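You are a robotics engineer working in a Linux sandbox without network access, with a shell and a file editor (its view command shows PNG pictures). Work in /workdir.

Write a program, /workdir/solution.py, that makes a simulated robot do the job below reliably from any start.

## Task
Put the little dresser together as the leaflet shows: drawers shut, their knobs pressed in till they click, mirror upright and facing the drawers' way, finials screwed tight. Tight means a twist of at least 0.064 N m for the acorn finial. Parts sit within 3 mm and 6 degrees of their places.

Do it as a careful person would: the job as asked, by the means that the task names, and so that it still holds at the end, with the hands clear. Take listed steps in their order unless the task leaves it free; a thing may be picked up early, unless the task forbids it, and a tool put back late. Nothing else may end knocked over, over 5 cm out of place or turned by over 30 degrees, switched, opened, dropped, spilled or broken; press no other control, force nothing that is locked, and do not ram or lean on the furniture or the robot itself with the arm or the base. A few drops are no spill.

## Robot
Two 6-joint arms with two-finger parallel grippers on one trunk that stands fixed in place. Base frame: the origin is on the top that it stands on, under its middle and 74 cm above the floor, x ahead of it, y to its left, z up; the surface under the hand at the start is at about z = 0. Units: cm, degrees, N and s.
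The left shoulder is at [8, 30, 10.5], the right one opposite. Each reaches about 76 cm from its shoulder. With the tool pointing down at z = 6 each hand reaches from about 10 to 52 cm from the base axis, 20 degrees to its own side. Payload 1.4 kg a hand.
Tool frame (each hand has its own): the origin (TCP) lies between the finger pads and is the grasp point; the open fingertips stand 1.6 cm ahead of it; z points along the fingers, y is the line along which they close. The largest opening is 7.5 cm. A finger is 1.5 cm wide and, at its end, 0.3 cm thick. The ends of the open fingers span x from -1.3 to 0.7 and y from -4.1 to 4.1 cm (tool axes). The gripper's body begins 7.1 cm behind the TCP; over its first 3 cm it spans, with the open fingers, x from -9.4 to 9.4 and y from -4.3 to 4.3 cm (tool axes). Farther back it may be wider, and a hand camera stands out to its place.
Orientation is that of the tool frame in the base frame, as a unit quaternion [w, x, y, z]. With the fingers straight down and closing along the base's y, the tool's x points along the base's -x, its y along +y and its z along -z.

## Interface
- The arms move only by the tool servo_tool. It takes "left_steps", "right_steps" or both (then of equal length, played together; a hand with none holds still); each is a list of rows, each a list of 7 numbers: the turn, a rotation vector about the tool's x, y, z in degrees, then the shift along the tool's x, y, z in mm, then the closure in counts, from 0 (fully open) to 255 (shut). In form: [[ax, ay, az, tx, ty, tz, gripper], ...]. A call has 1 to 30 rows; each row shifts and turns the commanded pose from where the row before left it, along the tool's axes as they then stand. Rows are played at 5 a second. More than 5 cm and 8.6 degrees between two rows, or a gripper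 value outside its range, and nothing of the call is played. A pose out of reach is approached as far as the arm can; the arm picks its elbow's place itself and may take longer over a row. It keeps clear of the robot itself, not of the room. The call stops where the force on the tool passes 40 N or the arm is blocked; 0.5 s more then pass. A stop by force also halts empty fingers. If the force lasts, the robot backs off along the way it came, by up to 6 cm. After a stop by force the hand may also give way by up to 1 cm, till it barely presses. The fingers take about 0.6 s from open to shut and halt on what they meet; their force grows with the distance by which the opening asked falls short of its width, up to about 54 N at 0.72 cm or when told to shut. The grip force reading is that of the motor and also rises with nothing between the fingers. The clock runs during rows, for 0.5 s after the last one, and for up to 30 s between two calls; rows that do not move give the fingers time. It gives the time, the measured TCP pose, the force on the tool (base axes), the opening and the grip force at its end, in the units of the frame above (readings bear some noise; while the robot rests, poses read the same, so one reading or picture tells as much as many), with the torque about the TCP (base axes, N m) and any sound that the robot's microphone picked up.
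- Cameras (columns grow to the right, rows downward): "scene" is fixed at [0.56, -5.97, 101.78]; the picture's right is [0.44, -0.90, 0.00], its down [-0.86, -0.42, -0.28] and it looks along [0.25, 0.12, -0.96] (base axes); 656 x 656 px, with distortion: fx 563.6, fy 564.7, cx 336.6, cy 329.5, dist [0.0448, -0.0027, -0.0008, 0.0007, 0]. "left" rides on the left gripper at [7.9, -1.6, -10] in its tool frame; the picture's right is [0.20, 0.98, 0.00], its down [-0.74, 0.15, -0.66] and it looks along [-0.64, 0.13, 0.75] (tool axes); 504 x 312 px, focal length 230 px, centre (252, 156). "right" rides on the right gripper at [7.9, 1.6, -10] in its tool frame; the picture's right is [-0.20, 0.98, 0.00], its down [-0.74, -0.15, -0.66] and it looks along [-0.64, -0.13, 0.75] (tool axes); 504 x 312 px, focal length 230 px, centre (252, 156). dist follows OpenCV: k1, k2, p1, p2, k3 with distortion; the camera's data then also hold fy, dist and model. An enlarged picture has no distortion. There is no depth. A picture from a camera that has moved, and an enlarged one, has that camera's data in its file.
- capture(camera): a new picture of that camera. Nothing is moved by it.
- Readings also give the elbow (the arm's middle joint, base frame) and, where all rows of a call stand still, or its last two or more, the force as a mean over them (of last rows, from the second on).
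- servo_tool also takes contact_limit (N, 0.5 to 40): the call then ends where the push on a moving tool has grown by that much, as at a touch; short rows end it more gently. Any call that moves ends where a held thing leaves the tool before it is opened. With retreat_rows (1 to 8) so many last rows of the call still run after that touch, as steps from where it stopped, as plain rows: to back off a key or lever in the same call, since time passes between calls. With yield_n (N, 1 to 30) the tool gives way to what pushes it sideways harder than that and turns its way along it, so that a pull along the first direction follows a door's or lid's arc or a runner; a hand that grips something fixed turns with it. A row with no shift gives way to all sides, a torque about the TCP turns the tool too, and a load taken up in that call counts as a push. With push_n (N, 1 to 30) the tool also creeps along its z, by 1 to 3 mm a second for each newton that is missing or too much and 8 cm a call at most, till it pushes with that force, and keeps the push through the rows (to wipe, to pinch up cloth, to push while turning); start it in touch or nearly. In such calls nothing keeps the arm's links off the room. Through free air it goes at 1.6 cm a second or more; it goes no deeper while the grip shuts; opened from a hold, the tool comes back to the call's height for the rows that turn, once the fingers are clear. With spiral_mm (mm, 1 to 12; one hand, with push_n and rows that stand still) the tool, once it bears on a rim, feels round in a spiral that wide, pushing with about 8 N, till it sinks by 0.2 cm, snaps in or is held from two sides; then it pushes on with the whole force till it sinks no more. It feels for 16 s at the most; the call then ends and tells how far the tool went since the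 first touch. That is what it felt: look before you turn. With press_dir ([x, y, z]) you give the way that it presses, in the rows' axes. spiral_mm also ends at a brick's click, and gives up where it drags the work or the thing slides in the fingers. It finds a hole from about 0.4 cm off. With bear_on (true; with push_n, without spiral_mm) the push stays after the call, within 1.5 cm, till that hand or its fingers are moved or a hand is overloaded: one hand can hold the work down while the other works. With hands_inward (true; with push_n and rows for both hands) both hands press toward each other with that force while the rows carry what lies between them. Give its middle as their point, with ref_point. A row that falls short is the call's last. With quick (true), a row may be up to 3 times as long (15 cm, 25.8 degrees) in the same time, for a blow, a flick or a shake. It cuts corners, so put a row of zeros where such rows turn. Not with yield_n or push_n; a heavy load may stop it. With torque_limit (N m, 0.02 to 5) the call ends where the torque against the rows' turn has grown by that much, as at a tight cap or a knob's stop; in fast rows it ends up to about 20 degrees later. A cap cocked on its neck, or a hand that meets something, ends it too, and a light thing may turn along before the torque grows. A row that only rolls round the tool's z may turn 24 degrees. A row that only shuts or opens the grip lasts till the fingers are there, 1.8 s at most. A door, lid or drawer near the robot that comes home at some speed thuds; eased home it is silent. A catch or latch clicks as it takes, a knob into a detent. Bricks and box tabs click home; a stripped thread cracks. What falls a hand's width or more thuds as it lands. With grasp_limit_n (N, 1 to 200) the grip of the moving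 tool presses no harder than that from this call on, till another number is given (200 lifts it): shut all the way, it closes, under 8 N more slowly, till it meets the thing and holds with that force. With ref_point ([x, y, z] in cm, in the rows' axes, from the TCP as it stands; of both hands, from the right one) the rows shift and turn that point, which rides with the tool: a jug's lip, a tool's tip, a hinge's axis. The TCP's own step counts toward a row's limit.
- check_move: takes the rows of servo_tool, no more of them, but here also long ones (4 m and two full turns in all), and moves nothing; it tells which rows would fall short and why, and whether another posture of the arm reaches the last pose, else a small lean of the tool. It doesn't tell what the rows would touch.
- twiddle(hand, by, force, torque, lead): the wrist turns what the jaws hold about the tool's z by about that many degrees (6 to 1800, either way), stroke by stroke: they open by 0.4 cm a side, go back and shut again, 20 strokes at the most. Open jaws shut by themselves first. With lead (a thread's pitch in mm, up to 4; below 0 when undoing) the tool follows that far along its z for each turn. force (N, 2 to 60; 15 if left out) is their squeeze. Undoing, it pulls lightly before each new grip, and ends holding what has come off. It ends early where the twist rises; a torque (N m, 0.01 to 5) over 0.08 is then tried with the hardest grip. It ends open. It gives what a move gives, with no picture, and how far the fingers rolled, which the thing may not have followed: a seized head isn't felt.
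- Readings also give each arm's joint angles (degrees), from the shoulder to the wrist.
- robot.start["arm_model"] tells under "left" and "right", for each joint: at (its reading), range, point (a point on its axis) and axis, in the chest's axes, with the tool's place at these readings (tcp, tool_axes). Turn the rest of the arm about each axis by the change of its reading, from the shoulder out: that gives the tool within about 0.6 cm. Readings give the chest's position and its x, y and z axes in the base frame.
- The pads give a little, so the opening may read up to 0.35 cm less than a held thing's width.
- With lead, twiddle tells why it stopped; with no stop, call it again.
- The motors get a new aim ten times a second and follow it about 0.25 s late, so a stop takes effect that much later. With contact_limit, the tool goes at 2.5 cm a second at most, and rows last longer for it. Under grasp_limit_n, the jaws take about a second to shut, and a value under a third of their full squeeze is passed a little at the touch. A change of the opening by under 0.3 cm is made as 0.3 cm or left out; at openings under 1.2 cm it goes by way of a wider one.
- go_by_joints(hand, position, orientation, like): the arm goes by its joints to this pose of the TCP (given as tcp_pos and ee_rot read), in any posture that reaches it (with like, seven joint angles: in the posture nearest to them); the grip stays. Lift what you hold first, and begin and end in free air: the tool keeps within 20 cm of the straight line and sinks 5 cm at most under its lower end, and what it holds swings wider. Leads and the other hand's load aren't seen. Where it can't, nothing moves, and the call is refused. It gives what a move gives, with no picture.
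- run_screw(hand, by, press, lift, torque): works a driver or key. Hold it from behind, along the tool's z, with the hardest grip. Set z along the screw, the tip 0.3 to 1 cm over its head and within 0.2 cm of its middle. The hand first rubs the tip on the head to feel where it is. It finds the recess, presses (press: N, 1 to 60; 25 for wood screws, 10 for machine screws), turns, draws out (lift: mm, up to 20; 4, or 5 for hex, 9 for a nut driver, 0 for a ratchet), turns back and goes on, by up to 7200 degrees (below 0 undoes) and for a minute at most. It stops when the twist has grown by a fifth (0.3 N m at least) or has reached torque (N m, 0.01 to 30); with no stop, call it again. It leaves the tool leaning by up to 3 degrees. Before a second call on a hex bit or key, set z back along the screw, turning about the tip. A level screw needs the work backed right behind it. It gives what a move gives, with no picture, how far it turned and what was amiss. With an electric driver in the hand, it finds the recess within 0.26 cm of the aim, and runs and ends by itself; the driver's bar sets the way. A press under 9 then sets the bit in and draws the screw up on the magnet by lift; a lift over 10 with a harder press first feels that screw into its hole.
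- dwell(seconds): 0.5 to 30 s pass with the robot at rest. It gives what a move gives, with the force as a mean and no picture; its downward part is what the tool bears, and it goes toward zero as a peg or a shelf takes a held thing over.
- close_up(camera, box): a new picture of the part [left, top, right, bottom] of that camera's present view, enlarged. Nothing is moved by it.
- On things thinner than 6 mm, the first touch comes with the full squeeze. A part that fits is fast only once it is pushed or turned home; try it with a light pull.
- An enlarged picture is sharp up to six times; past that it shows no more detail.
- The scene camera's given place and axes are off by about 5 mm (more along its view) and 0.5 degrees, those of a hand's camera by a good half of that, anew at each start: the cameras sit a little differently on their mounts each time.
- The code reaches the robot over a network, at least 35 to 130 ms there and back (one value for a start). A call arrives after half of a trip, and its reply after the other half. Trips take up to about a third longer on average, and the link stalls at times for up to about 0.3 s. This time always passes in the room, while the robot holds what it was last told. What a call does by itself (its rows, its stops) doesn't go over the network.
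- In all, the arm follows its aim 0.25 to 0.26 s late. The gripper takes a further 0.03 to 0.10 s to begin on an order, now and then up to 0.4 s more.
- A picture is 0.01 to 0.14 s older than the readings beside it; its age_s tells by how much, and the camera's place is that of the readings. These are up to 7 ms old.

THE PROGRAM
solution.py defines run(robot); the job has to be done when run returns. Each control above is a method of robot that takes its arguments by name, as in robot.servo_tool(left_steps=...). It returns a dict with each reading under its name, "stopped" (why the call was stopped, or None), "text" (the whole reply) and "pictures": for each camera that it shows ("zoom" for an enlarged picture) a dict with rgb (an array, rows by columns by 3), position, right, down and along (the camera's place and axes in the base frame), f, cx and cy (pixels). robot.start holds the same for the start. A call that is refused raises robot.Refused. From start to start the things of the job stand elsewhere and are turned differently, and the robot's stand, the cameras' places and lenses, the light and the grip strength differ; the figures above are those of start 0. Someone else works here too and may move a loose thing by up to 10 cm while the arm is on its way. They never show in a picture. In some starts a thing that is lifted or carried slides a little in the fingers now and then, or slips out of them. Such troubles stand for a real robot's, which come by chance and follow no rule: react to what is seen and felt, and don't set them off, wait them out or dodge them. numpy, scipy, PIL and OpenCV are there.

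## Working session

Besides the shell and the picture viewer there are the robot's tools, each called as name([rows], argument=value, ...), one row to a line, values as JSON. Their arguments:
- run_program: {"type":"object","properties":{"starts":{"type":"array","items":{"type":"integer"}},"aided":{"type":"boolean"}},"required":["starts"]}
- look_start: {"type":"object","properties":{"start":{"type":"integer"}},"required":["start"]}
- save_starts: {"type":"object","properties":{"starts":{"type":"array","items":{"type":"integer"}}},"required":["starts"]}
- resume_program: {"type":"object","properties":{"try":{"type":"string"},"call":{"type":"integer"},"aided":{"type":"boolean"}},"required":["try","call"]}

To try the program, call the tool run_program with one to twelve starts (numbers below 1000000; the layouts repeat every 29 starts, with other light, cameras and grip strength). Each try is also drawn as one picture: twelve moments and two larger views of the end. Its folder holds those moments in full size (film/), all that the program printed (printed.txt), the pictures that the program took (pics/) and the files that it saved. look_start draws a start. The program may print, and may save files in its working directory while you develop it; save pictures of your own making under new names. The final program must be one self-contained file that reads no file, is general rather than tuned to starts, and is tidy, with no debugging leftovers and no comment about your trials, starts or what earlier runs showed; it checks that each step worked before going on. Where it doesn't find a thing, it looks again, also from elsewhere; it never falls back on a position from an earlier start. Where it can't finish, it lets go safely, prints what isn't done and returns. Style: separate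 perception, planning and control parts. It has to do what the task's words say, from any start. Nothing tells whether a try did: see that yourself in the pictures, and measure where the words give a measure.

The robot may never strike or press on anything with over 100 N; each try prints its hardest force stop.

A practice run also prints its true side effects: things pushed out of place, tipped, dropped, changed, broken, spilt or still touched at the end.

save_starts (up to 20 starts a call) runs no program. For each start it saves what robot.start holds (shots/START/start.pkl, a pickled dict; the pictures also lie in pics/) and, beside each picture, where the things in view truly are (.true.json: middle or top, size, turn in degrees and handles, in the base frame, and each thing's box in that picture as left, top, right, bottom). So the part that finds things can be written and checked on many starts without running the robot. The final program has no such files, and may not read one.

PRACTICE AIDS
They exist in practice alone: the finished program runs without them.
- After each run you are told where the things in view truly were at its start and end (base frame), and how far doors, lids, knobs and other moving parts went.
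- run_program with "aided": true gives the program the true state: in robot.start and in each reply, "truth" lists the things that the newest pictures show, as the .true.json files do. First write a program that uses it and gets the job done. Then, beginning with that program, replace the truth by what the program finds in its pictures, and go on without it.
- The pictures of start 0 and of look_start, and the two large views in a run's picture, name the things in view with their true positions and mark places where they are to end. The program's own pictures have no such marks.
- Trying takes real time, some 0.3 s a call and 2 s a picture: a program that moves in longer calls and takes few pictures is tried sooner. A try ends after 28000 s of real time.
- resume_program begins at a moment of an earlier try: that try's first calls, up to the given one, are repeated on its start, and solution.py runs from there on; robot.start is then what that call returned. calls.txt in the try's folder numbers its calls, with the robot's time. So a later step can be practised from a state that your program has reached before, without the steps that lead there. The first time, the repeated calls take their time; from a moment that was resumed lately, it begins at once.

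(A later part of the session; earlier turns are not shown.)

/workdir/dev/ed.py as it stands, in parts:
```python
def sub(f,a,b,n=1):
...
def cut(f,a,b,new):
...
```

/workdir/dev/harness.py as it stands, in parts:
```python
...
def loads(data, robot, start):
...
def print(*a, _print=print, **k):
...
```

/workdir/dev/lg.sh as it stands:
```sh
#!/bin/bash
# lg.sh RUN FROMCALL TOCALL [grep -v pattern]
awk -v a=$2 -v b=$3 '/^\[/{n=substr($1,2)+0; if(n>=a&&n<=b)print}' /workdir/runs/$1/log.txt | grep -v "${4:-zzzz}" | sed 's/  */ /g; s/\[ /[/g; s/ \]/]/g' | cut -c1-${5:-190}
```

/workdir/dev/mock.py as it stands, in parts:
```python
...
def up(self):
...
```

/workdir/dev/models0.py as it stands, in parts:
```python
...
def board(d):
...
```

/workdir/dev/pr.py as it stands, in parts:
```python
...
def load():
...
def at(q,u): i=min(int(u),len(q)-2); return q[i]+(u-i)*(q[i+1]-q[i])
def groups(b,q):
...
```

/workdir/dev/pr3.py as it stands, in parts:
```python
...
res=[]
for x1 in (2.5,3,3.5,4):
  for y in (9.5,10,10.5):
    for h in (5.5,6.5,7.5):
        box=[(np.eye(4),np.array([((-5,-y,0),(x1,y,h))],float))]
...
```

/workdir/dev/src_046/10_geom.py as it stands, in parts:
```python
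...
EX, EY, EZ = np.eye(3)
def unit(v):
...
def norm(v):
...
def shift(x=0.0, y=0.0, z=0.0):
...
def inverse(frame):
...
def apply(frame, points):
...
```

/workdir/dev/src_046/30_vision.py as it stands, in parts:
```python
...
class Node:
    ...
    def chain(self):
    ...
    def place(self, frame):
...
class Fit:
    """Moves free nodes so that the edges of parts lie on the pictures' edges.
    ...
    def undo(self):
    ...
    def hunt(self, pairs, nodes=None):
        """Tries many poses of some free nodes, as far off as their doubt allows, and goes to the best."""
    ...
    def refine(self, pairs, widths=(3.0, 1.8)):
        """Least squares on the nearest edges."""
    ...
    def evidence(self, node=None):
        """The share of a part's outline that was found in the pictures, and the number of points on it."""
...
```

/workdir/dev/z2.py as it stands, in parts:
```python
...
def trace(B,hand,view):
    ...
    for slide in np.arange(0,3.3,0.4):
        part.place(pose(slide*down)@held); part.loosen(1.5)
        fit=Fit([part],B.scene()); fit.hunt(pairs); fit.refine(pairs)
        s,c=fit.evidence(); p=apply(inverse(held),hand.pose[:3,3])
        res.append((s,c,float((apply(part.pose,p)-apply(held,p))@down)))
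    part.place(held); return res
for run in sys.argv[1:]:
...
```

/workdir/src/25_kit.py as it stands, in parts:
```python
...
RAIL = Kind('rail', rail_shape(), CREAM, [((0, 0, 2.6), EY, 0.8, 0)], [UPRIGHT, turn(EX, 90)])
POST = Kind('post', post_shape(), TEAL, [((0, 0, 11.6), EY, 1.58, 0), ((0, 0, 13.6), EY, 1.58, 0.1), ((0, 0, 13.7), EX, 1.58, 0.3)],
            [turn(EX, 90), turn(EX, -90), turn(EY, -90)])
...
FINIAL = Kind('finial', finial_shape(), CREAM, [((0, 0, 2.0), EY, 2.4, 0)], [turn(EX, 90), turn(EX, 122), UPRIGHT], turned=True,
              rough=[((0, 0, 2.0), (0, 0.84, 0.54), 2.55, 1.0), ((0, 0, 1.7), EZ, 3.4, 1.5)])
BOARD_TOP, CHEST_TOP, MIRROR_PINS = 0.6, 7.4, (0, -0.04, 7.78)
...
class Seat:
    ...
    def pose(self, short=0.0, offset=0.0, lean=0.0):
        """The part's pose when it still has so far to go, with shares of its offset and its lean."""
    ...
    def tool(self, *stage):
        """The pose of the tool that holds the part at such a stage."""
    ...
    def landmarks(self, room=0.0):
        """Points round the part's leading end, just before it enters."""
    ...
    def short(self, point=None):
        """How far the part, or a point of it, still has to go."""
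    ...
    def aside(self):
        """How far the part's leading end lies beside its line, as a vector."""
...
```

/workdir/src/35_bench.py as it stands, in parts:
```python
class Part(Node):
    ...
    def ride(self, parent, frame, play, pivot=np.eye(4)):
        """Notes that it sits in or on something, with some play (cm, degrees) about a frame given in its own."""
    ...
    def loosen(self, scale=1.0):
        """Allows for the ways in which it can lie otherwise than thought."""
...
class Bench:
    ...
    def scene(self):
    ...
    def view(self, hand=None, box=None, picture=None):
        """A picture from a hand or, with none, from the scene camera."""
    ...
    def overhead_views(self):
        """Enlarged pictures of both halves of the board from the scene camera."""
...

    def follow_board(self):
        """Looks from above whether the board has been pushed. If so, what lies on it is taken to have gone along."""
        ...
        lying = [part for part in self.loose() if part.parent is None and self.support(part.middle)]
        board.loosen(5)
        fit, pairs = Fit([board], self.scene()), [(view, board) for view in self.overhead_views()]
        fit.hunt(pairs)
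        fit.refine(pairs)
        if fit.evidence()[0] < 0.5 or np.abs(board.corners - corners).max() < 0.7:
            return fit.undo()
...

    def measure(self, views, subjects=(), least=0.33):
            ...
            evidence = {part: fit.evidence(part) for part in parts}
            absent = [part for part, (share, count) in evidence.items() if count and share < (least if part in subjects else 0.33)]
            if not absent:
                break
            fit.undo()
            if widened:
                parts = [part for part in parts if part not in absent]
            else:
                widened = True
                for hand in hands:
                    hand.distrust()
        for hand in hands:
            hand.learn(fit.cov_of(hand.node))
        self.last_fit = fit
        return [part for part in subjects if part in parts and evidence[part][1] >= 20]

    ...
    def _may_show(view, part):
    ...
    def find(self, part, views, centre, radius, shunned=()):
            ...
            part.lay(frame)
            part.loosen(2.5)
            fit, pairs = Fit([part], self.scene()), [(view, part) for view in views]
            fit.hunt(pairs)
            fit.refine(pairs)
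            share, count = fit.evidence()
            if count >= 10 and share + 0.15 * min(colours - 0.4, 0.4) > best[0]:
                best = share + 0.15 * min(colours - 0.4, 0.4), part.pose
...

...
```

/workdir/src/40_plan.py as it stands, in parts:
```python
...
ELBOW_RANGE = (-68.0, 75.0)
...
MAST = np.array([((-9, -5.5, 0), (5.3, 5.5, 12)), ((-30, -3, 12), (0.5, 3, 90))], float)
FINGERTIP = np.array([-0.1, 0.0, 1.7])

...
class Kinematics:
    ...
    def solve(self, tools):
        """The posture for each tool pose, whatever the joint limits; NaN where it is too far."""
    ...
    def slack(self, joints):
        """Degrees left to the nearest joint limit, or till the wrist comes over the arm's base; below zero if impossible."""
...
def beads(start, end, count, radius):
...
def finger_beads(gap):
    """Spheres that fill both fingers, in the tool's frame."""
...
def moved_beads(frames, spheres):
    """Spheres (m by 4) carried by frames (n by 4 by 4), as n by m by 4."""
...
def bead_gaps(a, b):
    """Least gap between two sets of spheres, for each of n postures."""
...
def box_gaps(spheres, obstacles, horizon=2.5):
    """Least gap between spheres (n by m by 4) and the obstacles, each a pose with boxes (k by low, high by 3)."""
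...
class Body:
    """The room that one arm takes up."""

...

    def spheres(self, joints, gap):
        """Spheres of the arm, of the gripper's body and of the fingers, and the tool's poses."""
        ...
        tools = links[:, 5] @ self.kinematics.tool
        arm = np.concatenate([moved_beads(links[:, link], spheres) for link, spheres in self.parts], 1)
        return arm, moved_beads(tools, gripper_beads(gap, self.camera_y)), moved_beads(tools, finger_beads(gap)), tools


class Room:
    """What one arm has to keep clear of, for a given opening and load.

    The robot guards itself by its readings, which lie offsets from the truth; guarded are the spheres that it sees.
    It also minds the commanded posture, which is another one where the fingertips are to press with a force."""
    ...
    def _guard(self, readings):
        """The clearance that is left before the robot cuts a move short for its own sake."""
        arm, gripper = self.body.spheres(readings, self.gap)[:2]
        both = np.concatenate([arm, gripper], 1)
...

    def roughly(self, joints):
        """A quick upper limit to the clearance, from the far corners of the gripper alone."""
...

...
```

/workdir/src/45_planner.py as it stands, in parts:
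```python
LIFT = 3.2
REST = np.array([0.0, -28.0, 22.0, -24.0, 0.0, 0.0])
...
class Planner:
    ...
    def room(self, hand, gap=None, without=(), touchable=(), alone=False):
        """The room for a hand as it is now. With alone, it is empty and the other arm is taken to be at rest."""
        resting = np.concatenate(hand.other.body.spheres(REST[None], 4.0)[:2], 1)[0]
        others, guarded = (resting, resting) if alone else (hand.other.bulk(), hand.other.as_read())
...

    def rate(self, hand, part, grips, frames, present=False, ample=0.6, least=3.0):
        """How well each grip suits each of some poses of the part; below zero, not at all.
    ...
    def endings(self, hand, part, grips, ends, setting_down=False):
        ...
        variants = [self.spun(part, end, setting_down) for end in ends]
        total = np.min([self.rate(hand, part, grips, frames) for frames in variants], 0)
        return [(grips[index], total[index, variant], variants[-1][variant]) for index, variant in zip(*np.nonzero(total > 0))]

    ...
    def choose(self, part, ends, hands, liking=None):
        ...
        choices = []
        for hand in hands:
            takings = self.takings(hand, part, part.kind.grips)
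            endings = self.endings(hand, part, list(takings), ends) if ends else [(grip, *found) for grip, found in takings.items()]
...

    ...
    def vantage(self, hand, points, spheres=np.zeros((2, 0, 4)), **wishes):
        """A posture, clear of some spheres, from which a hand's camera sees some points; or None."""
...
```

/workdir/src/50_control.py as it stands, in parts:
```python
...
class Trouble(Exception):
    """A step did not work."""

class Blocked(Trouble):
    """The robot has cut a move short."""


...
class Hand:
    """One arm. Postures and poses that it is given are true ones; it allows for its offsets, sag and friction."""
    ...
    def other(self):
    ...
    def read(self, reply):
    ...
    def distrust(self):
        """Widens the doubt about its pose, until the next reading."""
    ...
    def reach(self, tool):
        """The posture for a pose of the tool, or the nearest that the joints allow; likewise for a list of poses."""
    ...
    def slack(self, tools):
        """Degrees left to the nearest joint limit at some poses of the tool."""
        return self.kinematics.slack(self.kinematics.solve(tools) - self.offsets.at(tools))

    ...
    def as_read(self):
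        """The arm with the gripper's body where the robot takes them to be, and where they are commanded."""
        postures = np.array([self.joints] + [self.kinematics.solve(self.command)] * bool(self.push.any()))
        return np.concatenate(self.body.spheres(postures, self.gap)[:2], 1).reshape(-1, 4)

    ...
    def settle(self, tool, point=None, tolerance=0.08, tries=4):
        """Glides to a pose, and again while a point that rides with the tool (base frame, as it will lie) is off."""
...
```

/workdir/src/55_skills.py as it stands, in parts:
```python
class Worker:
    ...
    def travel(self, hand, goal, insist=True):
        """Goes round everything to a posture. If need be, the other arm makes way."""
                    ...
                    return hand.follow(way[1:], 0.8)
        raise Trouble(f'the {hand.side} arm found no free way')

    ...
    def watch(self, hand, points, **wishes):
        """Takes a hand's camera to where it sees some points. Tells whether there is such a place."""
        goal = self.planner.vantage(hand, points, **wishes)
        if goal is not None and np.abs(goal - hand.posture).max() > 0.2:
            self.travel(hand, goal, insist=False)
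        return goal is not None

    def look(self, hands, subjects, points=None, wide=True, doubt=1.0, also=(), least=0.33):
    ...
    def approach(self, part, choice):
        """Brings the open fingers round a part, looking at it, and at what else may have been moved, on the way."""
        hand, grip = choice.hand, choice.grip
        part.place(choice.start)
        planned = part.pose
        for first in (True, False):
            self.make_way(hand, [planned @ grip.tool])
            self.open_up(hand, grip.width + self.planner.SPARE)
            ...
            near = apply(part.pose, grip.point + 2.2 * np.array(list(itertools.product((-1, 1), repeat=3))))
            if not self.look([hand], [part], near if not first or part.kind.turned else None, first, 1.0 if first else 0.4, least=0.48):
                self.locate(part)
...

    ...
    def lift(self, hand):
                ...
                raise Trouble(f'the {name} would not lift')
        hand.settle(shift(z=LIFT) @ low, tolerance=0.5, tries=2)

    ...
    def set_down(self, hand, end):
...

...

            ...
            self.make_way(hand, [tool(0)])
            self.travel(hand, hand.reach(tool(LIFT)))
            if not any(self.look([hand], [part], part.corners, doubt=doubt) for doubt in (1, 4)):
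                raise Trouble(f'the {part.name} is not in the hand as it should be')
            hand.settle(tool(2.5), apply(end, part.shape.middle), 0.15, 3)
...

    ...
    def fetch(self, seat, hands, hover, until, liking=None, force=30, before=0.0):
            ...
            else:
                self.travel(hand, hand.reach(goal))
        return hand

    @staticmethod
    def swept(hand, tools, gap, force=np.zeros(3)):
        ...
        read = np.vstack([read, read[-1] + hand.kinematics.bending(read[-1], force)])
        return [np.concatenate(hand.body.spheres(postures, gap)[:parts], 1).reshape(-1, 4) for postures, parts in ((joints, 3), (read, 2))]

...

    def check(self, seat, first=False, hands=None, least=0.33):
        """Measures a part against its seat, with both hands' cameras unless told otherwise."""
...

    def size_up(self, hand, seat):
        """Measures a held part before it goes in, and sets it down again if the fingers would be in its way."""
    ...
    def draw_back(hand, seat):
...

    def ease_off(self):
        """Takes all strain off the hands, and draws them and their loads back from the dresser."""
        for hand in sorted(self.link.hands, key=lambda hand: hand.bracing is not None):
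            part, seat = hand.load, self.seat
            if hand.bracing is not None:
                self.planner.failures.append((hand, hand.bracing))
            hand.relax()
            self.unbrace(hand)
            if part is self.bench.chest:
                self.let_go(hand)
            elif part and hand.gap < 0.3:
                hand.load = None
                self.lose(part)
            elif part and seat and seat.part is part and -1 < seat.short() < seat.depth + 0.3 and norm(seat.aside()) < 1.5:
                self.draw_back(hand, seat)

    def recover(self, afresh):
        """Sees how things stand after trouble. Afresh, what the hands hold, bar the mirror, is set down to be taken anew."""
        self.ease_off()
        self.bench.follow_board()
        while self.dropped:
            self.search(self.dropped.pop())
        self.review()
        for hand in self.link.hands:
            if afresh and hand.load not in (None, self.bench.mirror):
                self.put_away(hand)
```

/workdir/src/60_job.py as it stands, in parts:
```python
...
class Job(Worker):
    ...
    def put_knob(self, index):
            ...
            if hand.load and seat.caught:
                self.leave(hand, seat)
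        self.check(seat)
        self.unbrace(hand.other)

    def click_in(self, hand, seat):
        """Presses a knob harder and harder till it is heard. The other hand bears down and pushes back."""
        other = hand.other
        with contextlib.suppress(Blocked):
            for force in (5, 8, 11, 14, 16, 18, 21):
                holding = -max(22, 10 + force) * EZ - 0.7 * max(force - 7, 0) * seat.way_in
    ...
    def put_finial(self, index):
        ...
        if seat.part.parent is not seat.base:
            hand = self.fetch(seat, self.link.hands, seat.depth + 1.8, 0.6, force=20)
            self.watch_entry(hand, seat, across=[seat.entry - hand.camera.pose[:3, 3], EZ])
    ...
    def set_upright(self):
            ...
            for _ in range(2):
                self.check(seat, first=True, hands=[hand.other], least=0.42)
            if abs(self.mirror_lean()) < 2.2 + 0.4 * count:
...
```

```bash
cd /workdir/dev; cat > pr4.py <<'E'
from pr import *
import collections
D=load(); S=collections.defaultdict(list)
def gaps(g,K):
    box=[(pose(np.r_[K.points[0,:2],0]),np.array([((-5,-10,0),(3,10,6.5))],float))]
    c=[]
    for k in ('wrist','plate','motor','camarm','cam','fingers'):
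        c+=[(float(bead_gaps(g[k],g['base'][:2])),k,'column'),(float(bead_gaps(g[k],g['base'][2:])),k,'shoulder'),(float(bead_gaps(g[k],g['upper'])),k,'upper'),(float(box_gaps(g[k][None],box,9)[0]),k,'box')]
    return sorted(c)
for Bd,ql,qr,u,w,i in D:
    if u is None or 'body' not in w: continue
    g=groups(Bd[i],at((ql,qr)[i],u))
    if box_gaps(np.vstack(list(g.values()))[None],[(np.eye(4),MAST)],9)[0]<0: continue
    c=gaps(g,Bd[i].kinematics)[0]; S[c[1:]].append(c[0])
for k in sorted(S): print(k,len(S[k]),np.percentile(S[k],[0,25,50,75,100]).round(1))
from z4 import groups as g2
for run,c in (('14',917),('14',945),('14',965),('14',975),('14',990),('14',1019),('17',114),('17',13),('7',7),('8',4)):
    fs=sorted(int(f[-8:-4]) for f in glob.glob(f'/workdir/runs/048_start{run}/m[0-9]*.pkl')); n=min(f for f in fs if f>=c)
    job,_,_=loads(open(f'/workdir/runs/048_start{run}/m{n:04d}.pkl','rb').read(),None,None); R=job.link.right
    print(run,c,n,R.joints.round(0),R.gap,[(round(a,1),b,c) for a,b,c in gaps(g2(R,R.kinematics.solve(R.command)),R.kinematics)[:3]])
E
python3 pr4.py; cd ..; dev/lg.sh 048_start14 895 1030 'TRUE\|review\|measure\|press\|check\|REPLY\|AIM\|gap\|glide' 150
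```

```text
('cam', 'box') 17 [-1.  0.  0.  0.  9.]
('cam', 'column') 2 [-1.4 -1.1 -0.8 -0.5 -0.2]
('cam', 'shoulder') 55 [-1.6 -0.9 -0.4  0.1  0.6]
('cam', 'upper') 16 [-0.9 -0.1  0.2  0.4  0.7]
('camarm', 'shoulder') 1 [-0. -0. -0. -0. -0.]
('fingers', 'box') 17 [0. 0. 0. 0. 1.]
('fingers', 'column') 1 [-0.2 -0.2 -0.2 -0.2 -0.2]
('fingers', 'shoulder') 19 [-0.3  0.3  0.7  0.9  1.1]
('motor', 'box') 2 [-1.  -0.8 -0.5 -0.2  0. ]
('motor', 'shoulder') 1 [-0.8 -0.8 -0.8 -0.8 -0.8]
('plate', 'box') 1 [0. 0. 0. 0. 0.]
('plate', 'column') 1 [0.5 0.5 0.5 0.5 0.5]
('plate', 'shoulder') 22 [-1.  -0.7 -0.3  0.2  1. ]
14 917 925 [ 24.  -9.  50. -19.   1. -43.] 4.0 [(1.0, 'fingers', 'box'), (1.6, 'fingers', 'shoulder'), (1.7, 'plate', 'shoulder')]
14 945 953 [  8.  -1.  49. -16.  12. -22.] 4.0 [(0.0, 'fingers', 'box'), (1.2, 'fingers', 'shoulder'), (1.7, 'plate', 'shoulder')]
14 965 973 [  9.  -3.  49. -16.  12. -22.] 4.0 [(0.0, 'fingers', 'box'), (1.1, 'fingers', 'shoulder'), (1.6, 'plate', 'shoulder')]
14 975 977 [ 29.  -1.  42. -10.  12.  42.] 4.0 [(0.0, 'fingers', 'box'), (1.0, 'fingers', 'shoulder'), (1.4, 'cam', 'upper')]
14 990 998 [ 25.  -9.  51. -20.   1. -42.] 4.0 [(0.0, 'fingers', 'box'), (1.1, 'plate', 'shoulder'), (1.2, 'fingers', 'shoulder')]
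14 1019 1027 [  9.  -3.  53. -21.  12. -24.] 2.34 [(0.0, 'fingers', 'box'), (0.8, 'plate', 'shoulder'), (1.2, 'fingers', 'shoulder')]
17 114 122 [ 75. -21.  46. -13.  -7.  32.] 3.87 [(0.0, 'fingers', 'box'), (1.4, 'fingers', 'shoulder'), (1.7, 'cam', 'upper')]
17 13 19 [ -1. -26.  21. -23.   1.  -4.] 7.51 [(7.0, 'cam', 'upper'), (9.0, 'cam', 'box'), (9.0, 'camarm', 'box')]
7 7 13 [ 91. -18.  44. -25. -10.  36.] 7.49 [(0.0, 'fingers', 'box'), (4.0, 'plate', 'box'), (4.2, 'cam', 'upper')]
8 4 12 [  1. -27.  22. -22.   1.  -4.] 7.5 [(6.6, 'cam', 'upper'), (9.0, 'cam', 'box'), (9.0, 'camarm', 'box')]
[895 1556s] orient finial 0.63 [11.66 -28.9 1.18] [0.28 0.96 0.02] was [0.32 0.95 -0.02]
[897 1566s] travel right to [12.72 -31.68 4.39] q [-16. 5. 46. -12. -10. -48.] left [0.43 -0.83 -0.02 0.46 -0.35 -0.66] cpu 0.0
[904 1585s] travel right to [13.13 -24.84 6.52] q [4. -5. 46. -13. 11. -19.] left [0.14 0.38 -0.09 -0.04 -0.34 0.39] cpu 0.0
[905 1585s] find finial True 0.86 [10.78 -23.93 1.2] cpu 0.2
[906 1585s] orient finial 0.86 [10.8 -23.91 1.23] [-0.66 0.75 0.02] was [-0.66 0.75 0.02]
[906 1585s] take finial right z [-0.37 -0.1 -0.92] x [-0.89 0.31 0.33] depth 1.25 score 11.57
[908 1592s] travel right to [12.4 -23.29 5.61] q [23. -9. 47. -15. 3. -39.] left [0.1 -0.17 0.03 -0.04 -0.05 -0.75] cpu 0.0
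[926 1603s] TROUBLE finial 2: something holds the right arm back < put_finial fetch pick_up locate inspect watch travel follow
[936 1605s] orient finial 0.83 [10.78 -23.91 1.24] [-0.66 0.75 0.03] was [-0.67 0.74 0.01]
[936 1605s] take finial right z [-0.5 0.16 -0.85] x [-0.82 0.22 0.53] depth 1.25 score 11.50
[938 1613s] travel right to [12.2 -23.91 5.89] q [7. -4. 48. -15. 13. -19.] left [-0.94 -1.14 0.8 -0.73 -0.76 -0.52] cpu 0.0
[954 1622s] travel right to [12.37 -23.29 6.66] q [32. 0. 42. -12. 6. -10.] left [0.77 0.22 0.45 -0.43 0.08 -0.55] cpu 0.0
[956 1622s] orient finial 0.85 [10.8 -23.93 1.23] [-0.66 0.75 0.04] was [-0.66 0.75 0.07]
[956 1622s] take finial right z [-0.51 0.17 -0.85] x [-0.82 0.22 0.53] depth 1.25 score 10.38
[958 1629s] travel right to [12.06 -23.99 5.67] q [6. -3. 48. -15. 13. -19.] left [-1.86 0.15 0.11 -0.06 -0.03 0.07] cpu 0.0
[976 1645s] travel right to [13.24 -24.99 6.1] q [29. -2. 42. -10. 14. 44.] left [-0.05 -0.14 0.2 0.12 0.05 -0.65] cpu 0.1
[978 1645s] orient finial 0.83 [10.79 -23.94 1.28] [-0.66 0.75 0.] was [-0.67 0.74 0.03]
[978 1645s] take finial right z [-0.35 -0.12 -0.93] x [-0.9 0.31 0.31] depth 1.25 score 10.24
[979 1649s] near limit right [26.7 -43.4 27.5 -3.6 10.4 39.9]
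[981 1659s] travel right to [12.38 -22.81 5.71] q [25. -10. 47. -15. 2. -41.] left [-0.27 0.34 0.01 0.57 -1.32 -1.68] cpu 0.1
[998 1666s] near limit right [71.1 -49.8 19.7 -4.3 -0.2 51.6]
[1000 1680s] travel right to [12.31 -22.28 6.62] q [79. 9. 39. -7. -3. 52.] left [-0.57 3.38 -1.37 -0.35 2.01 1.11] cpu 0.1
[1002 1680s] orient finial 0.87 [10.8 -23.91 1.27] [-0.65 0.76 0.02] was [-0.63 0.77 0.05]
[1002 1680s] take finial right z [-0.48 0.14 -0.86] x [-0.83 0.24 0.5] depth 1.25 score 9.10
[1003 1684s] near limit right [75.9 -29. 32.4 -3.3 -4.3 47.7]
[1005 1697s] travel right to [13.58 -23.42 5.73] q [7. -3. 47. -16. 11. -20.] left [-0.04 -2.5 1.8 -0.46 -3.73 -2.29] cpu 0.1
[1028 1718s] travel left to [27.57 30.23 19.45] q [0. -28. 22. -24. 0. 0.] left [-0.23 1.1 -0.71 0.96 -0.25 0.77] cpu 0.1
[1028 1718s] near limit right [6.9 -40.1 34.7 -3.9 9. -25.9]
[1030 1726s] travel right to [17.02 4.76 7.84] q [71. 22. 2. -34. 7. 16.] left [-0.18 3.72 -1.2 0.29 0.81 1.77] cpu 0.1
```

```bash
cd /workdir/dev; sed -i 's/,9)\[0\]/,9.0)[0]/g' pr3.py pr4.py pr.py z4.py; sed -i 's/for x1 in (2.5,3,3.5,4)/for x1 in (2.5,3,3.5,4,4.5)/; s/for h in (5.5,6.5,7.5)/for h in (2.5,4,5.5,6.5,7.5)/' pr3.py; python3 pr3.py | head -5; python3 pr4.py | cut -c1-150; python3 pr.py | grep mast
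```

```text
(np.float64(0.6465899869829583), 3, 10, 6.5, array([-1.6, -1.1, -0.1,  0.7,  1.1]))
(np.float64(0.647892696692197), 3, 10.5, 6.5, array([-1.6, -1.1, -0.2,  0.6,  1.1]))
(np.float64(0.64799305647035), 3, 10.5, 5.5, array([-1.6, -1.1, -0.1,  0.7,  1.1]))
(np.float64(0.6512717406159223), 2.5, 10.5, 6.5, array([-1.6, -1.1, -0.1,  0.7,  1.3]))
(np.float64(0.6535984689388866), 2.5, 10.5, 5.5, array([-1.6, -1. , -0. ,  0.7,  1.3]))
('cam', 'box') 15 [-1.6 -0.7 -0.3 -0.   0.4]
('cam', 'column') 2 [-1.4 -1.1 -0.7 -0.3  0.1]
('cam', 'shoulder') 56 [-1.6 -0.9 -0.4  0.1  0.6]
('cam', 'upper') 16 [-0.9 -0.1  0.2  0.4  0.7]
('camarm', 'shoulder') 1 [-0. -0. -0. -0. -0.]
('fingers', 'box') 13 [-0.6 -0.2  0.   0.6  1.1]
('fingers', 'column') 1 [-0.2 -0.2 -0.2 -0.2 -0.2]
('fingers', 'shoulder') 19 [-0.3  0.3  0.7  0.9  1.1]
('motor', 'box') 2 [-1.2 -0.8 -0.5 -0.2  0.2]
('motor', 'shoulder') 1 [-0.8 -0.8 -0.8 -0.8 -0.8]
('plate', 'box') 3 [-0.3 -0.3 -0.3 -0.3 -0.3]
('plate', 'column') 1 [0.5 0.5 0.5 0.5 0.5]
('plate', 'shoulder') 24 [-1.  -0.6 -0.3  0.3  1. ]
14 917 925 [ 24.  -9.  50. -19.   1. -43.] 4.0 [(1.3, 'fingers', 'box'), (1.6, 'fingers', 'shoulder'), (1.7, 'plate', 'shoulder')]
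14 945 953 [  8.  -1.  49. -16.  12. -22.] 4.0 [(0.9, 'fingers', 'box'), (1.2, 'fingers', 'shoulder'), (1.7, 'plate', 'shoulder')]
14 965 973 [  9.  -3.  49. -16.  12. -22.] 4.0 [(0.9, 'fingers', 'box'), (1.1, 'fingers', 'shoulder'), (1.6, 'plate', 'shoulder')]
14 975 977 [ 29.  -1.  42. -10.  12.  42.] 4.0 [(0.6, 'fingers', 'box'), (1.0, 'fingers', 'shoulder'), (1.4, 'cam', 'upper')]
14 990 998 [ 25.  -9.  51. -20.   1. -42.] 4.0 [(0.9, 'fingers', 'box'), (1.1, 'plate', 'shoulder'), (1.2, 'fingers', 'shoulder')]
14 1019 1027 [  9.  -3.  53. -21.  12. -24.] 2.34 [(0.4, 'fingers', 'box'), (0.8, 'plate', 'shoulder'), (1.2, 'fingers', 'shoulder')]
17 114 122 [ 75. -21.  46. -13.  -7.  32.] 3.87 [(0.7, 'fingers', 'box'), (1.4, 'fingers', 'shoulder'), (1.7, 'cam', 'upper')]
17 13 19 [ -1. -26.  21. -23.   1.  -4.] 7.51 [(7.0, 'cam', 'upper'), (9.0, 'cam', 'box'), (9.0, 'camarm', 'box')]
7 7 13 [ 91. -18.  44. -25. -10.  36.] 7.49 [(0.6, 'fingers', 'box'), (4.2, 'cam', 'upper'), (4.3, 'plate', 'shoulder')]
8 4 12 [  1. -27.  22. -22.   1.  -4.] 7.5 [(6.6, 'cam', 'upper'), (9.0, 'cam', 'box'), (9.0, 'camarm', 'box')]
('own mast', 'cam') 14 [-4.9 -3.3 -3.  -2.2 -0.7]
('own mast', 'fingers') 17 [-2.8 -2.5 -2.2 -2.  -1.4]
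('own mast', 'fore') 5 [-5.2 -4.6 -3.8 -2.5 -1.2]
('own mast', 'motor') 2 [-1.5 -1.4 -1.3 -1.2 -1.1]
('own mast', 'plate') 6 [-4.4 -3.6 -2.7 -2.4 -2.3]
('own mast', 'wrist') 11 [-6.5 -4.  -2.8 -1.6  4.5]
```

```bash
cd /workdir/dev; cp -r ../src src_048; cat ed.py; cat > e49.py <<'E'
from ed import *
# ---- guard model
sub('40',"""FINGERTIP = np.array""","""FEET = np.array([((1, y - 10, 0), (9, y + 10, 6.5)) for y in (-30, 30)], float)
FINGERTIP = np.array""")
cut('40','''    """The room that one arm takes up."""''','''    def spheres(self, joints, gap):''','''    """The room that one arm takes up. The robot, in keeping clear of itself, takes each link to be thicker by some growth."""

    def __init__(self, kinematics, camera_y):
        self.kinematics, self.camera_y = kinematics, camera_y
        base, shoulder, elbow, pitch, wrist = kinematics.points[:5]
        self.parts = [(0, np.vstack([beads(base - 4 * EZ, base - EZ, 2, 3.9), beads(shoulder - 2 * EY, shoulder + 2 * EY, 2, 3.9)]), 0.0),
                      (1, beads(shoulder + 5 * EZ, elbow - 4 * EZ, 6, 3.7), 0.0),
                      (2, np.vstack([beads(elbow, elbow, 1, 5.2), beads(elbow + (2.3, -3.4, 5.4), elbow + (2.3, 3.4, 5.4), 3, 5.0)]), 0.2),
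                      (2, beads(elbow + (8, 0, 6), pitch, 6, 3.8), 0.6),
                      (3, np.vstack([beads(wrist + 4.5 * EX, wrist + 7.3 * EX, 2, 3.8), beads(wrist, pitch + (4, 0, -2), 2, 3.8)]), -0.4)]
        self.growth = np.vstack([np.tile((0, 0, 0, growth), (len(spheres), 1)) for _, spheres, growth in self.parts])

''')
sub('40',"for link, spheres in self.parts], 1)","for link, spheres, _ in self.parts], 1)")
sub('40','''moved_beads(tools, finger_beads(gap)), tools
''','''moved_beads(tools, finger_beads(gap)), tools

    def guarded(self, readings, gap):
        """The spheres that the robot guards at some readings; those of the hand come last."""
        arm, gripper, fingers, _ = self.spheres(readings, gap)
        return np.concatenate([arm + self.growth, gripper, fingers[:, ::2]], 1)
''')
cut('40',"        arm, gripper = self.body.spheres(readings, self.gap)[:2]","    def roughly",'''        spheres = self.body.guarded(readings, self.gap)
        hand = spheres[:, len(self.body.growth):]
        own = np.minimum(bead_gaps(hand, spheres[:, :10]), box_gaps(hand, [(np.eye(4), FEET)]))
        return np.min([1.7 * (bead_gaps(spheres, self.guarded) - 0.6), 1.5 * (box_gaps(spheres, [(np.eye(4), MAST)]) + 0.4),
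                       3 * (own - 1.0)], 0)

''')
sub('45',"resting = np.concatenate(hand.other.body.spheres(REST[None], 4.0)[:2], 1)[0]","resting = hand.other.body.guarded(REST[None], 4.0)[0]")
sub('50','''        """The arm with the gripper's body where the robot takes them to be, and where they are commanded."""''','''        """The spheres that the robot guards: where it takes the arm to be, and where that is commanded."""''')
sub('50',"return np.concatenate(self.body.spheres(postures, self.gap)[:2], 1).reshape(-1, 4)","return self.body.guarded(postures, self.gap).reshape(-1, 4)")
sub('55',"        return [np.concatenate(hand.body.spheres(postures, gap)[:parts], 1).reshape(-1, 4) for postures, parts in ((joints, 3), (read, 2))]",
"        return np.concatenate(hand.body.spheres(joints, gap)[:3], 1).reshape(-1, 4), hand.body.guarded(read, gap).reshape(-1, 4)")
# ---- slack
sub('50','''        return self.kinematics.slack(self.kinematics.solve(tools) - self.offsets.at(tools))''','''        joints = self.kinematics.solve(tools)
        return np.fmin(self.kinematics.slack(joints - self.offsets.at(tools)), joints[..., 2] - ELBOW_RANGE[0] + 2)''')
sub('45',"        total = np.min([self.rate(hand, part, grips, frames) for frames in variants], 0)",
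"        least = 7.0 if part.kind is FINIAL and not setting_down else 3.0\n        total = np.min([self.rate(hand, part, grips, frames, least=least) for frames in variants], 0)")
sub('60',"seat.depth + 1.8, 0.6, force=20)","seat.depth + 2.1, 0.6, force=20)")
# ---- measure: parts that hardly show keep their poses
cut('35',"            absent = [part for part, (share","        for hand in hands:\n            hand.learn",'''            absent = [part for part, (share, count) in evidence.items() if count and share < (least if part in subjects else 0.33)]
            faint = [part for part, (_, count) in evidence.items() if part in subjects and 0 < count < 20]
            if not absent + faint:
                break
            fit.undo()
            if widened or not absent:
                parts = [part for part in parts if part not in absent + faint]
            else:
                widened = True
                for hand in hands:
                    hand.distrust()
''')
sub('35',"if part in parts and evidence[part][1] >= 20]","if part in parts and evidence[part][1]]")
# ---- one helper for fitting a single part
sub('35','''    def follow_board(self):''','''    def fitted(self, part, views, doubt):
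        """Fits one part alone to some views, and returns the fit."""
        part.loosen(doubt)
        fit, pairs = Fit([part], self.scene()), [(view, part) for view in views if self._may_show(view, part)]
        fit.hunt(pairs)
        fit.refine(pairs)
        return fit

    def follow_load(self, hand):
        """Looks whether a hand's load has slid down in the fingers, and if so notes how it sits now. Returns how far it slid."""
        part, views, results = hand.load, [self.view(hand)], []
        held, down = part.pose, unit(hand.pose[:3, 1] * hand.pose[2, 1] - EZ)
        for slide in np.arange(0, 3.3, 0.4):
            part.place(pose(slide * down) @ held)
            share, count = self.fitted(part, views, 1.5).evidence()
            results.append((share * (count >= 20) - 0.1 * (slide > 0), part.pose))
            if results[0][0] > 0.65:
                break
        share, frame = max(results, key=lambda result: result[0])
        slid = apply(frame @ inverse(held), hand.pose[:3, 3]) - hand.pose[:3, 3]
        if share < 0.48 or norm(slid) < 0.45:
            frame, slid = held, np.zeros(3)
        part.ride(hand.node, frame, part.play, inverse(frame) @ hand.pose)
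        return norm(slid)

    def follow_board(self):''')
sub('35','''        board.loosen(5)
        fit, pairs = Fit([board], self.scene()), [(view, board) for view in self.overhead_views()]
        fit.hunt(pairs)
        fit.refine(pairs)
''','''        fit = self.fitted(board, self.overhead_views(), 5)
''')
sub('35','''            part.loosen(1.5)
            fit, pairs = Fit([part], self.scene()), [(view, part) for view in views if self._may_show(view, part)]
            fit.hunt(pairs)
            fit.refine(pairs)
            share, count''','''            fit = self.fitted(part, views, 1.5)
            share, count''')
sub('35','''            part.loosen(2.5)
            fit, pairs = Fit([part], self.scene()), [(view, part) for view in views]
            fit.hunt(pairs)
            fit.refine(pairs)
            share, count = fit.evidence()
''','''            share, count = self.fitted(part, views, 2.5).evidence()
''')
# ---- slips
sub('55',"        hand.settle(shift(z=LIFT) @ low, tolerance=0.5, tries=2)","        hand.settle(shift(z=LIFT + min(self.bench.follow_load(hand), 1.5)) @ low, tolerance=0.5, tries=2)")
sub('55','''            self.travel(hand, hand.reach(tool(LIFT)))
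''','''            self.travel(hand, hand.reach(tool(LIFT)))
            self.bench.follow_load(hand)
''')
sub('55','''                self.travel(hand, hand.reach(goal))
        return hand''','''                self.travel(hand, hand.reach(goal))
        self.bench.follow_load(hand)
        return hand''')
cut('55','''    def check(self, seat, first=False''','''    def size_up''','''    def check(self, seat, first=False):
        """Measures a part against its seat with both hands' cameras."""
        subjects = [seat.part] + (self.bench.posts if seat.part is self.bench.mirror else [seat.base])
        carriers = [node for node in seat.base.chain() if node is not self.bench.board]
        if seat.base in self.bench.posts:
            carriers += self.bench.posts + [self.bench.mirror]
        if self.look(self.link.hands, subjects, seat.landmarks(1.2), first, 1.0 if first else 0.5, carriers):
            return
        for hand in self.link.hands:
            if hand.load is seat.part:
                self.bench.follow_load(hand)
        if not self.look(self.link.hands, subjects, seat.landmarks(1.2), True, 3.0, carriers):
            raise Trouble(f'the {seat.part.name} or its seat is not where it was')

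''')
# ---- the hung mirror
sub('55','''            if not self.look([hand], [part], near if not first or part.kind.turned else None, first, 1.0 if first else 0.4, least=0.48):''',
'''            if not self.look([hand], subjects, near if not first or part.kind.turned else None, first, 1.0 if first else 0.4, also, 0.48):''')
sub('55','''        for first in (True, False):
            near =''','''        hung = part is self.bench.mirror and part.parent is self.bench.chest
        subjects, also = ([], [part] + self.bench.posts) if hung else ([part], [])
        for first in (True, False):
            near =''')
sub('55','''        """Brings the open fingers round a part, looking at it, and at what else may have been moved, on the way."""''',
'''        """Brings the open fingers round a part, looking at it, and at what else may have been moved, on the way.

        The hung mirror may be hidden by a post, which then guides the hand."""''')
sub('60','''        self.leave(hand, seat)
        seat.part.pivot = pose(MIRROR_PINS)
        self.check(seat, first=True)
''','''        self.leave(hand, seat)
        seat.part.pivot = pose(MIRROR_PINS)
        self.see_mirror(self.link.hands, seat)

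    def see_mirror(self, hands, seat):
        """Measures the hung mirror, with as much of its posts as shows."""
        if not any(self.look(hands, [seat.part], seat.landmarks(1.2), True, doubt, self.bench.posts + [seat.base], 0.42) for doubt in (1, 3)):
            raise Trouble('the mirror is not where it was')
''')
sub('60',"                self.check(seat, first=True, hands=[hand.other], least=0.42)","                self.see_mirror([hand.other], seat)")
# ---- recovery
sub('50','''class Blocked(Trouble):''','''class Barred(Trouble):
    """There is no free way for an arm."""


class Blocked(Trouble):''')
sub('55',"raise Trouble(f'the {hand.side} arm found no free way')","raise Barred(f'the {hand.side} arm found no free way')")
sub('55','''Tells whether there is such a place."""
        goal = self.planner.vantage(hand, points, **wishes)
        if goal is not None and np.abs(goal - hand.posture).max() > 0.2:
            self.travel(hand, goal, insist=False)
        return goal is not None
''','''Tells whether it got to such a place."""
        goal = self.planner.vantage(hand, points, **wishes)
        with contextlib.suppress(Barred):
            if goal is not None and np.abs(goal - hand.posture).max() > 0.2:
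                self.travel(hand, goal, insist=False)
            return goal is not None
        return False
''')
cut('55','''    def ease_off(self):''','''    def recover(self, afresh):''','''    def ease_off(self):
        """Takes all strain off the hands, and draws them and their loads back from the dresser."""
        for hand in sorted(self.link.hands, key=lambda hand: hand.bracing is not None):
            if hand.bracing is not None:
                self.planner.failures.append((hand, hand.bracing))
            for action in (Hand.relax, self.unbrace, self.free_load):
                with contextlib.suppress(Trouble):
                    action(hand)

    def free_load(self, hand):
        """Gets a hand's load out of its seat. The chest is let go, and so is a finial on its stud, which would pull the post along."""
        part, seat = hand.load, self.seat
        if part is self.bench.chest:
            self.let_go(hand)
        elif part and hand.gap < 0.3:
            hand.load = None
            self.lose(part)
        elif part and seat and seat.part is part and -1 < seat.short() < seat.depth + 1 and norm(seat.aside()) < 1.5:
            with contextlib.suppress(Trouble):
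                self.check(seat, first=True)
            if part.kind is FINIAL and seat.caught:
                self.leave(hand, seat)
            elif seat.short() < seat.depth + 0.3:
                self.draw_back(hand, seat)

''')
sub('25',"((0, 0, 13.6), EY, 1.58, 0.1), ((0, 0, 13.7), EX, 1.58, 0.3)]","((0, 0, 13.6), EY, 1.58, 0.35), ((0, 0, 13.7), EX, 1.58, 0.5)]")
E
python3 e49.py; cat mk.sh; cat y1.py y4.py | head -80
```

```text
def sub(f,a,b,n=1):
    f='/workdir/src/'+[x for x in __import__('os').listdir('/workdir/src') if x.startswith(f)][0] if len(f)==2 else f
    t=open(f).read(); assert t.count(a)>=1,(f,a); open(f,'w').write(t.replace(a,b) if n==0 else t.replace(a,b,n))
def cut(f,a,b,new):
    f='/workdir/src/'+[x for x in __import__('os').listdir('/workdir/src') if x.startswith(f)][0] if len(f)==2 else f
    t=open(f).read(); i=t.index(a); j=t.index(b,i) if b else len(t); open(f,'w').write(t[:i]+new+t[j:])
#!/bin/bash
# mk.sh "extras" starts...
x=$1; shift; a=(); b=(); i=0; for s in "$@"; do if ((i++%2)); then b+=($s); else a+=($s); fi; done
cd /workdir/dev; (python3 mock.py $x ${a[@]} > /tmp/a.txt 2>&1 & python3 mock.py $x ${b[@]} > /tmp/b.txt 2>&1; wait)
cat /tmp/a.txt /tmp/b.txt | sed 's/\[[0-9]* [0-9]*s\] TIGHT [a-z]* \(0.[0-3]\|-0.[0-2]\) .*//' | tr -d '\n' | sed 's/wall [0-9]*/\n/g; s/  */ /g; s/\[ /[/g; s/ \]/]/g' | tr -d "'" | cut -c1-${W:-700}
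_sw=Planner.sweep
def sw(self,part):
    t=time.time(); r=_sw(self,part); log('SWEEP',part.middle,r and (r[0].side,r[1][:,:3,3].round(1).tolist(),r[0].reach(r[1]).round().tolist()),'%.1fs'%(time.time()-t),show=True); return r
Planner.sweep=sw
_f3=Hand.follow
def f3(self,way,pace=1.0,free=True):
    q=np.vstack([way]); DEV['q3']=min(DEV.get('q3',0),q[:,2].min()); return _f3(self,way,pace,free)
Hand.follow=f3
_ch=Job.clear_hands
def ch(self):
    log('q3min %.0f'%DEV.pop('q3',0),show=True); _ch(self)
Job.clear_hands=ch
```

```bash
cd /workdir; ls; ls dev | head -100; wc -l src/*.py; cat dev/mk.sh; cat dev/mock.py | head -150
```

```text
dev
pics
runs
shots
solution.py
src
start0
D.json
ba.py
ba2.py
base.py
build.py
e.py
e1.py
e2.py
e3.py
e4.py
e49.py
e5.py
e6.py
e7.py
e_.py
ed.py
f1.py
f2.py
f3.py
g1.py
harness.py
j0.pkl
j16.pkl
kin.py
lg.sh
lib.py
m.png
m2.png
mk.sh
mkstate.py
mock.py
models0.py
mont.py
ov.py
pr.py
pr2.py
pr3.py
pr4.py
probe.py
rep.py
selfrows.pkl
showbrace.py
skip.py
src_046
src_048
src_old
t1.py
t10.py
t11.py
t12.py
t13.py
t14.py
t15.py
t16.py
t17.py
t18.py
t19.py
t2.py
t20.py
t21.py
t22.py
t23.py
t24.py
t25.py
t26.py
t27.py
t28.py
t29.py
t3.py
t30.py
t31.py
t32.py
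t33.py
t34.py
t4.py
t5.py
t6.py
t7.py
t8.py
t9.py
tr.py
x.py
x1.py
x2.py
x3.py
x4.py
y1.py
y2.py
y3.py
y4.py
y5.py
z1.py
z2.py
z3.py
z4.py
    17 src/00_head.py
   180 src/10_geom.py
   103 src/20_shapes.py
   133 src/25_kit.py
   391 src/30_vision.py
   305 src/35_bench.py
   351 src/40_plan.py
   327 src/45_planner.py
   362 src/50_control.py
   512 src/55_skills.py
   399 src/60_job.py
  3080 total
#!/bin/bash
# mk.sh "extras" starts...
x=$1; shift; a=(); b=(); i=0; for s in "$@"; do if ((i++%2)); then b+=($s); else a+=($s); fi; done
cd /workdir/dev; (python3 mock.py $x ${a[@]} > /tmp/a.txt 2>&1 & python3 mock.py $x ${b[@]} > /tmp/b.txt 2>&1; wait)
cat /tmp/a.txt /tmp/b.txt | sed 's/\[[0-9]* [0-9]*s\] TIGHT [a-z]* \(0.[0-3]\|-0.[0-2]\) .*//' | tr -d '\n' | sed 's/wall [0-9]*/\n/g; s/  */ /g; s/\[ /[/g; s/ \]/]/g' | tr -d "'" | cut -c1-${W:-700}
from lib import *
# belief is truth: checks planning only
class Mock:
    class Refused(Exception): pass
    def __init__(s,st): s.start=pickle.load(open(f'/workdir/shots/{st}/start.pkl','rb')); s.t=0
    def go_by_joints(s,**k): return {}
    def servo_tool(s,**k):
        r={'stopped':None}; job=DEV['job']; n=0
        for h in job.link.hands:
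            rows=k.get(h.side+'_steps')
            if rows:
                n=len(rows); assert n<=30
                for row in rows:
                    assert norm(row[:3])<=8.6 and norm(row[3:6])<=50,row
                    s.cmd[h]=displaced(s.cmd[h],np.r_[np.array(row[3:6])/10,np.radians(row[:3])])
                q=h.kinematics.solve(s.cmd[h]); a=np.zeros(7); a[JOINTS]=q*h.kinematics.signs+SQUARE
                r[h.side+'_joint angles']=a; g=7.5*(1-rows[-1][6]/255)
                r[h.side+'_finger_gap']=max(g,s.width.get(h,0)-0.1)
                if g>s.width.get(h,0)+0.3 and h.gap<g-0.3: s.width[h]=0
        s.t+=n*0.2+0.6; r['t']=s.t; r.update(left_force=0,right_force=0,text=''); r['heard']='snap'; return r
Hand.bending=lambda self,*a: np.zeros(6)
Leads.lead=lambda self,w: 0*self.values[:,1]*w
Worker.look=lambda self,hands,subjects,*a,**k: DEV.__setitem__('pics',DEV['pics']+len(hands)) or True
_take=Worker.take
def take(self,part,choice,*a,**k):
    R=self.link.robot; sg=Hand.set_gap
    def set_gap(h,gap,force=None):
        if gap==0: R.width[h]=choice.grip.width
        sg(h,gap,force)
    Hand.set_gap=set_gap
    try: return _take(self,part,choice,*a,**k)
    finally: Hand.set_gap=sg
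Worker.take=take
_follow=Hand.follow
def follow(self,way,pace=1.0,free=True):
    P=DEV['job'].planner; room=P.room(self); B=P.bench
    room.obstacles=room.obstacles[:2]; g=room.clearance(paced(self.kinematics,np.vstack([self.posture,way]),1.0))
    if g.min()<0.4:
        import inspect; log('TIGHT',self.side,g.min().round(1),[f.function for f in inspect.stack()[1:9] if f.function not in ('_','<lambda>','glide','run','<module>')],show=True)
    return _follow(self,way,pace,free)
Hand.follow=follow
def survey(self):
    B=self.bench; T=things(DEV['st']); R=self.link.robot
    R.cmd={h:h.command.copy() for h in self.link.hands}; R.width={}
    B.board.lay(truepose([t for t in T if 'board' in t['name']][0])); B.chest.lay(truepose([t for t in T if 'chest' in t['name']][0]))
    for part,(_,home,cm,dg) in zip(B.kit,KIT): part.ride(B.board,B.board.pose@home,(cm,dg))
    for f,t in zip(B.finials,[t for t in T if 'finial' in t['name']]): f.lay(truepose(t)); f.lay(B.resting(f))
Job.survey=survey
Mock.dwell=lambda s,**k: {'left_moment':[0,0,0.3*(DEV.get('sq',0)>10)],'right_moment':[0,0,0.3*(DEV.get('sq',0)>10)]}
Bench.missing=lambda self,parts: []
def inspect(self,part):
    if not any(self.watch(h,part.surroundings(1.5),toward=-2*EZ,blind=9.0) for h in self.free_hands(part.middle)): log('NOVIEW',part.name,show=True)
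    return True
Worker.inspect=lambda self,part: (inspect(self,part), self.bench.lodge(part) if part.kind is KNOB and part.parent is None else 0)[0]
_stroke=Worker.stroke
def stroke(self,hand,finial,swing,sq):
    DEV['sq']=sq; R=self.link.robot; sg=Hand.set_gap
    if len(swing)<18 and finial.local[2,3]>14.9: log('SWING',len(swing),show=True)
    def set_gap(h,gap,force=None):
        if gap==0: R.width[h]=2.4
        sg(h,gap,force)
    Hand.set_gap=set_gap
    try: return _stroke(self,hand,finial,swing,sq)
    finally: Hand.set_gap=sg; finial.local[2,3]=14.45
Worker.stroke=stroke
_move=Worker.move
def move(self,part,choice):
    if choice: log('MOVE',part.name,choice.hand.side,apply(inverse(self.bench.board.pose),[part.middle,choice.end[:3,3]])[:,:2].round().tolist(),show=True)
    _move(self,part,choice)
Worker.move=move
_up=Job.set_upright
def up(self):
    m=self.bench.mirror; m.local=m.local@turn_about(MIRROR_PINS,EX,-9); _up(self)
Job.set_upright=up

if __name__=='__main__':
    DEV['verbose']='-v' in sys.argv
    for a in sys.argv[1:]:
        if a.endswith('.py'): exec(open(a).read())
    for st in [int(a) for a in sys.argv[1:] if a.isdigit()] or range(20):
        DEV.update(st=st,calls=0,pics=0,t=0,cpu=time.process_time()); print('S%d'%st,end=' '); run(Mock(st))
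```

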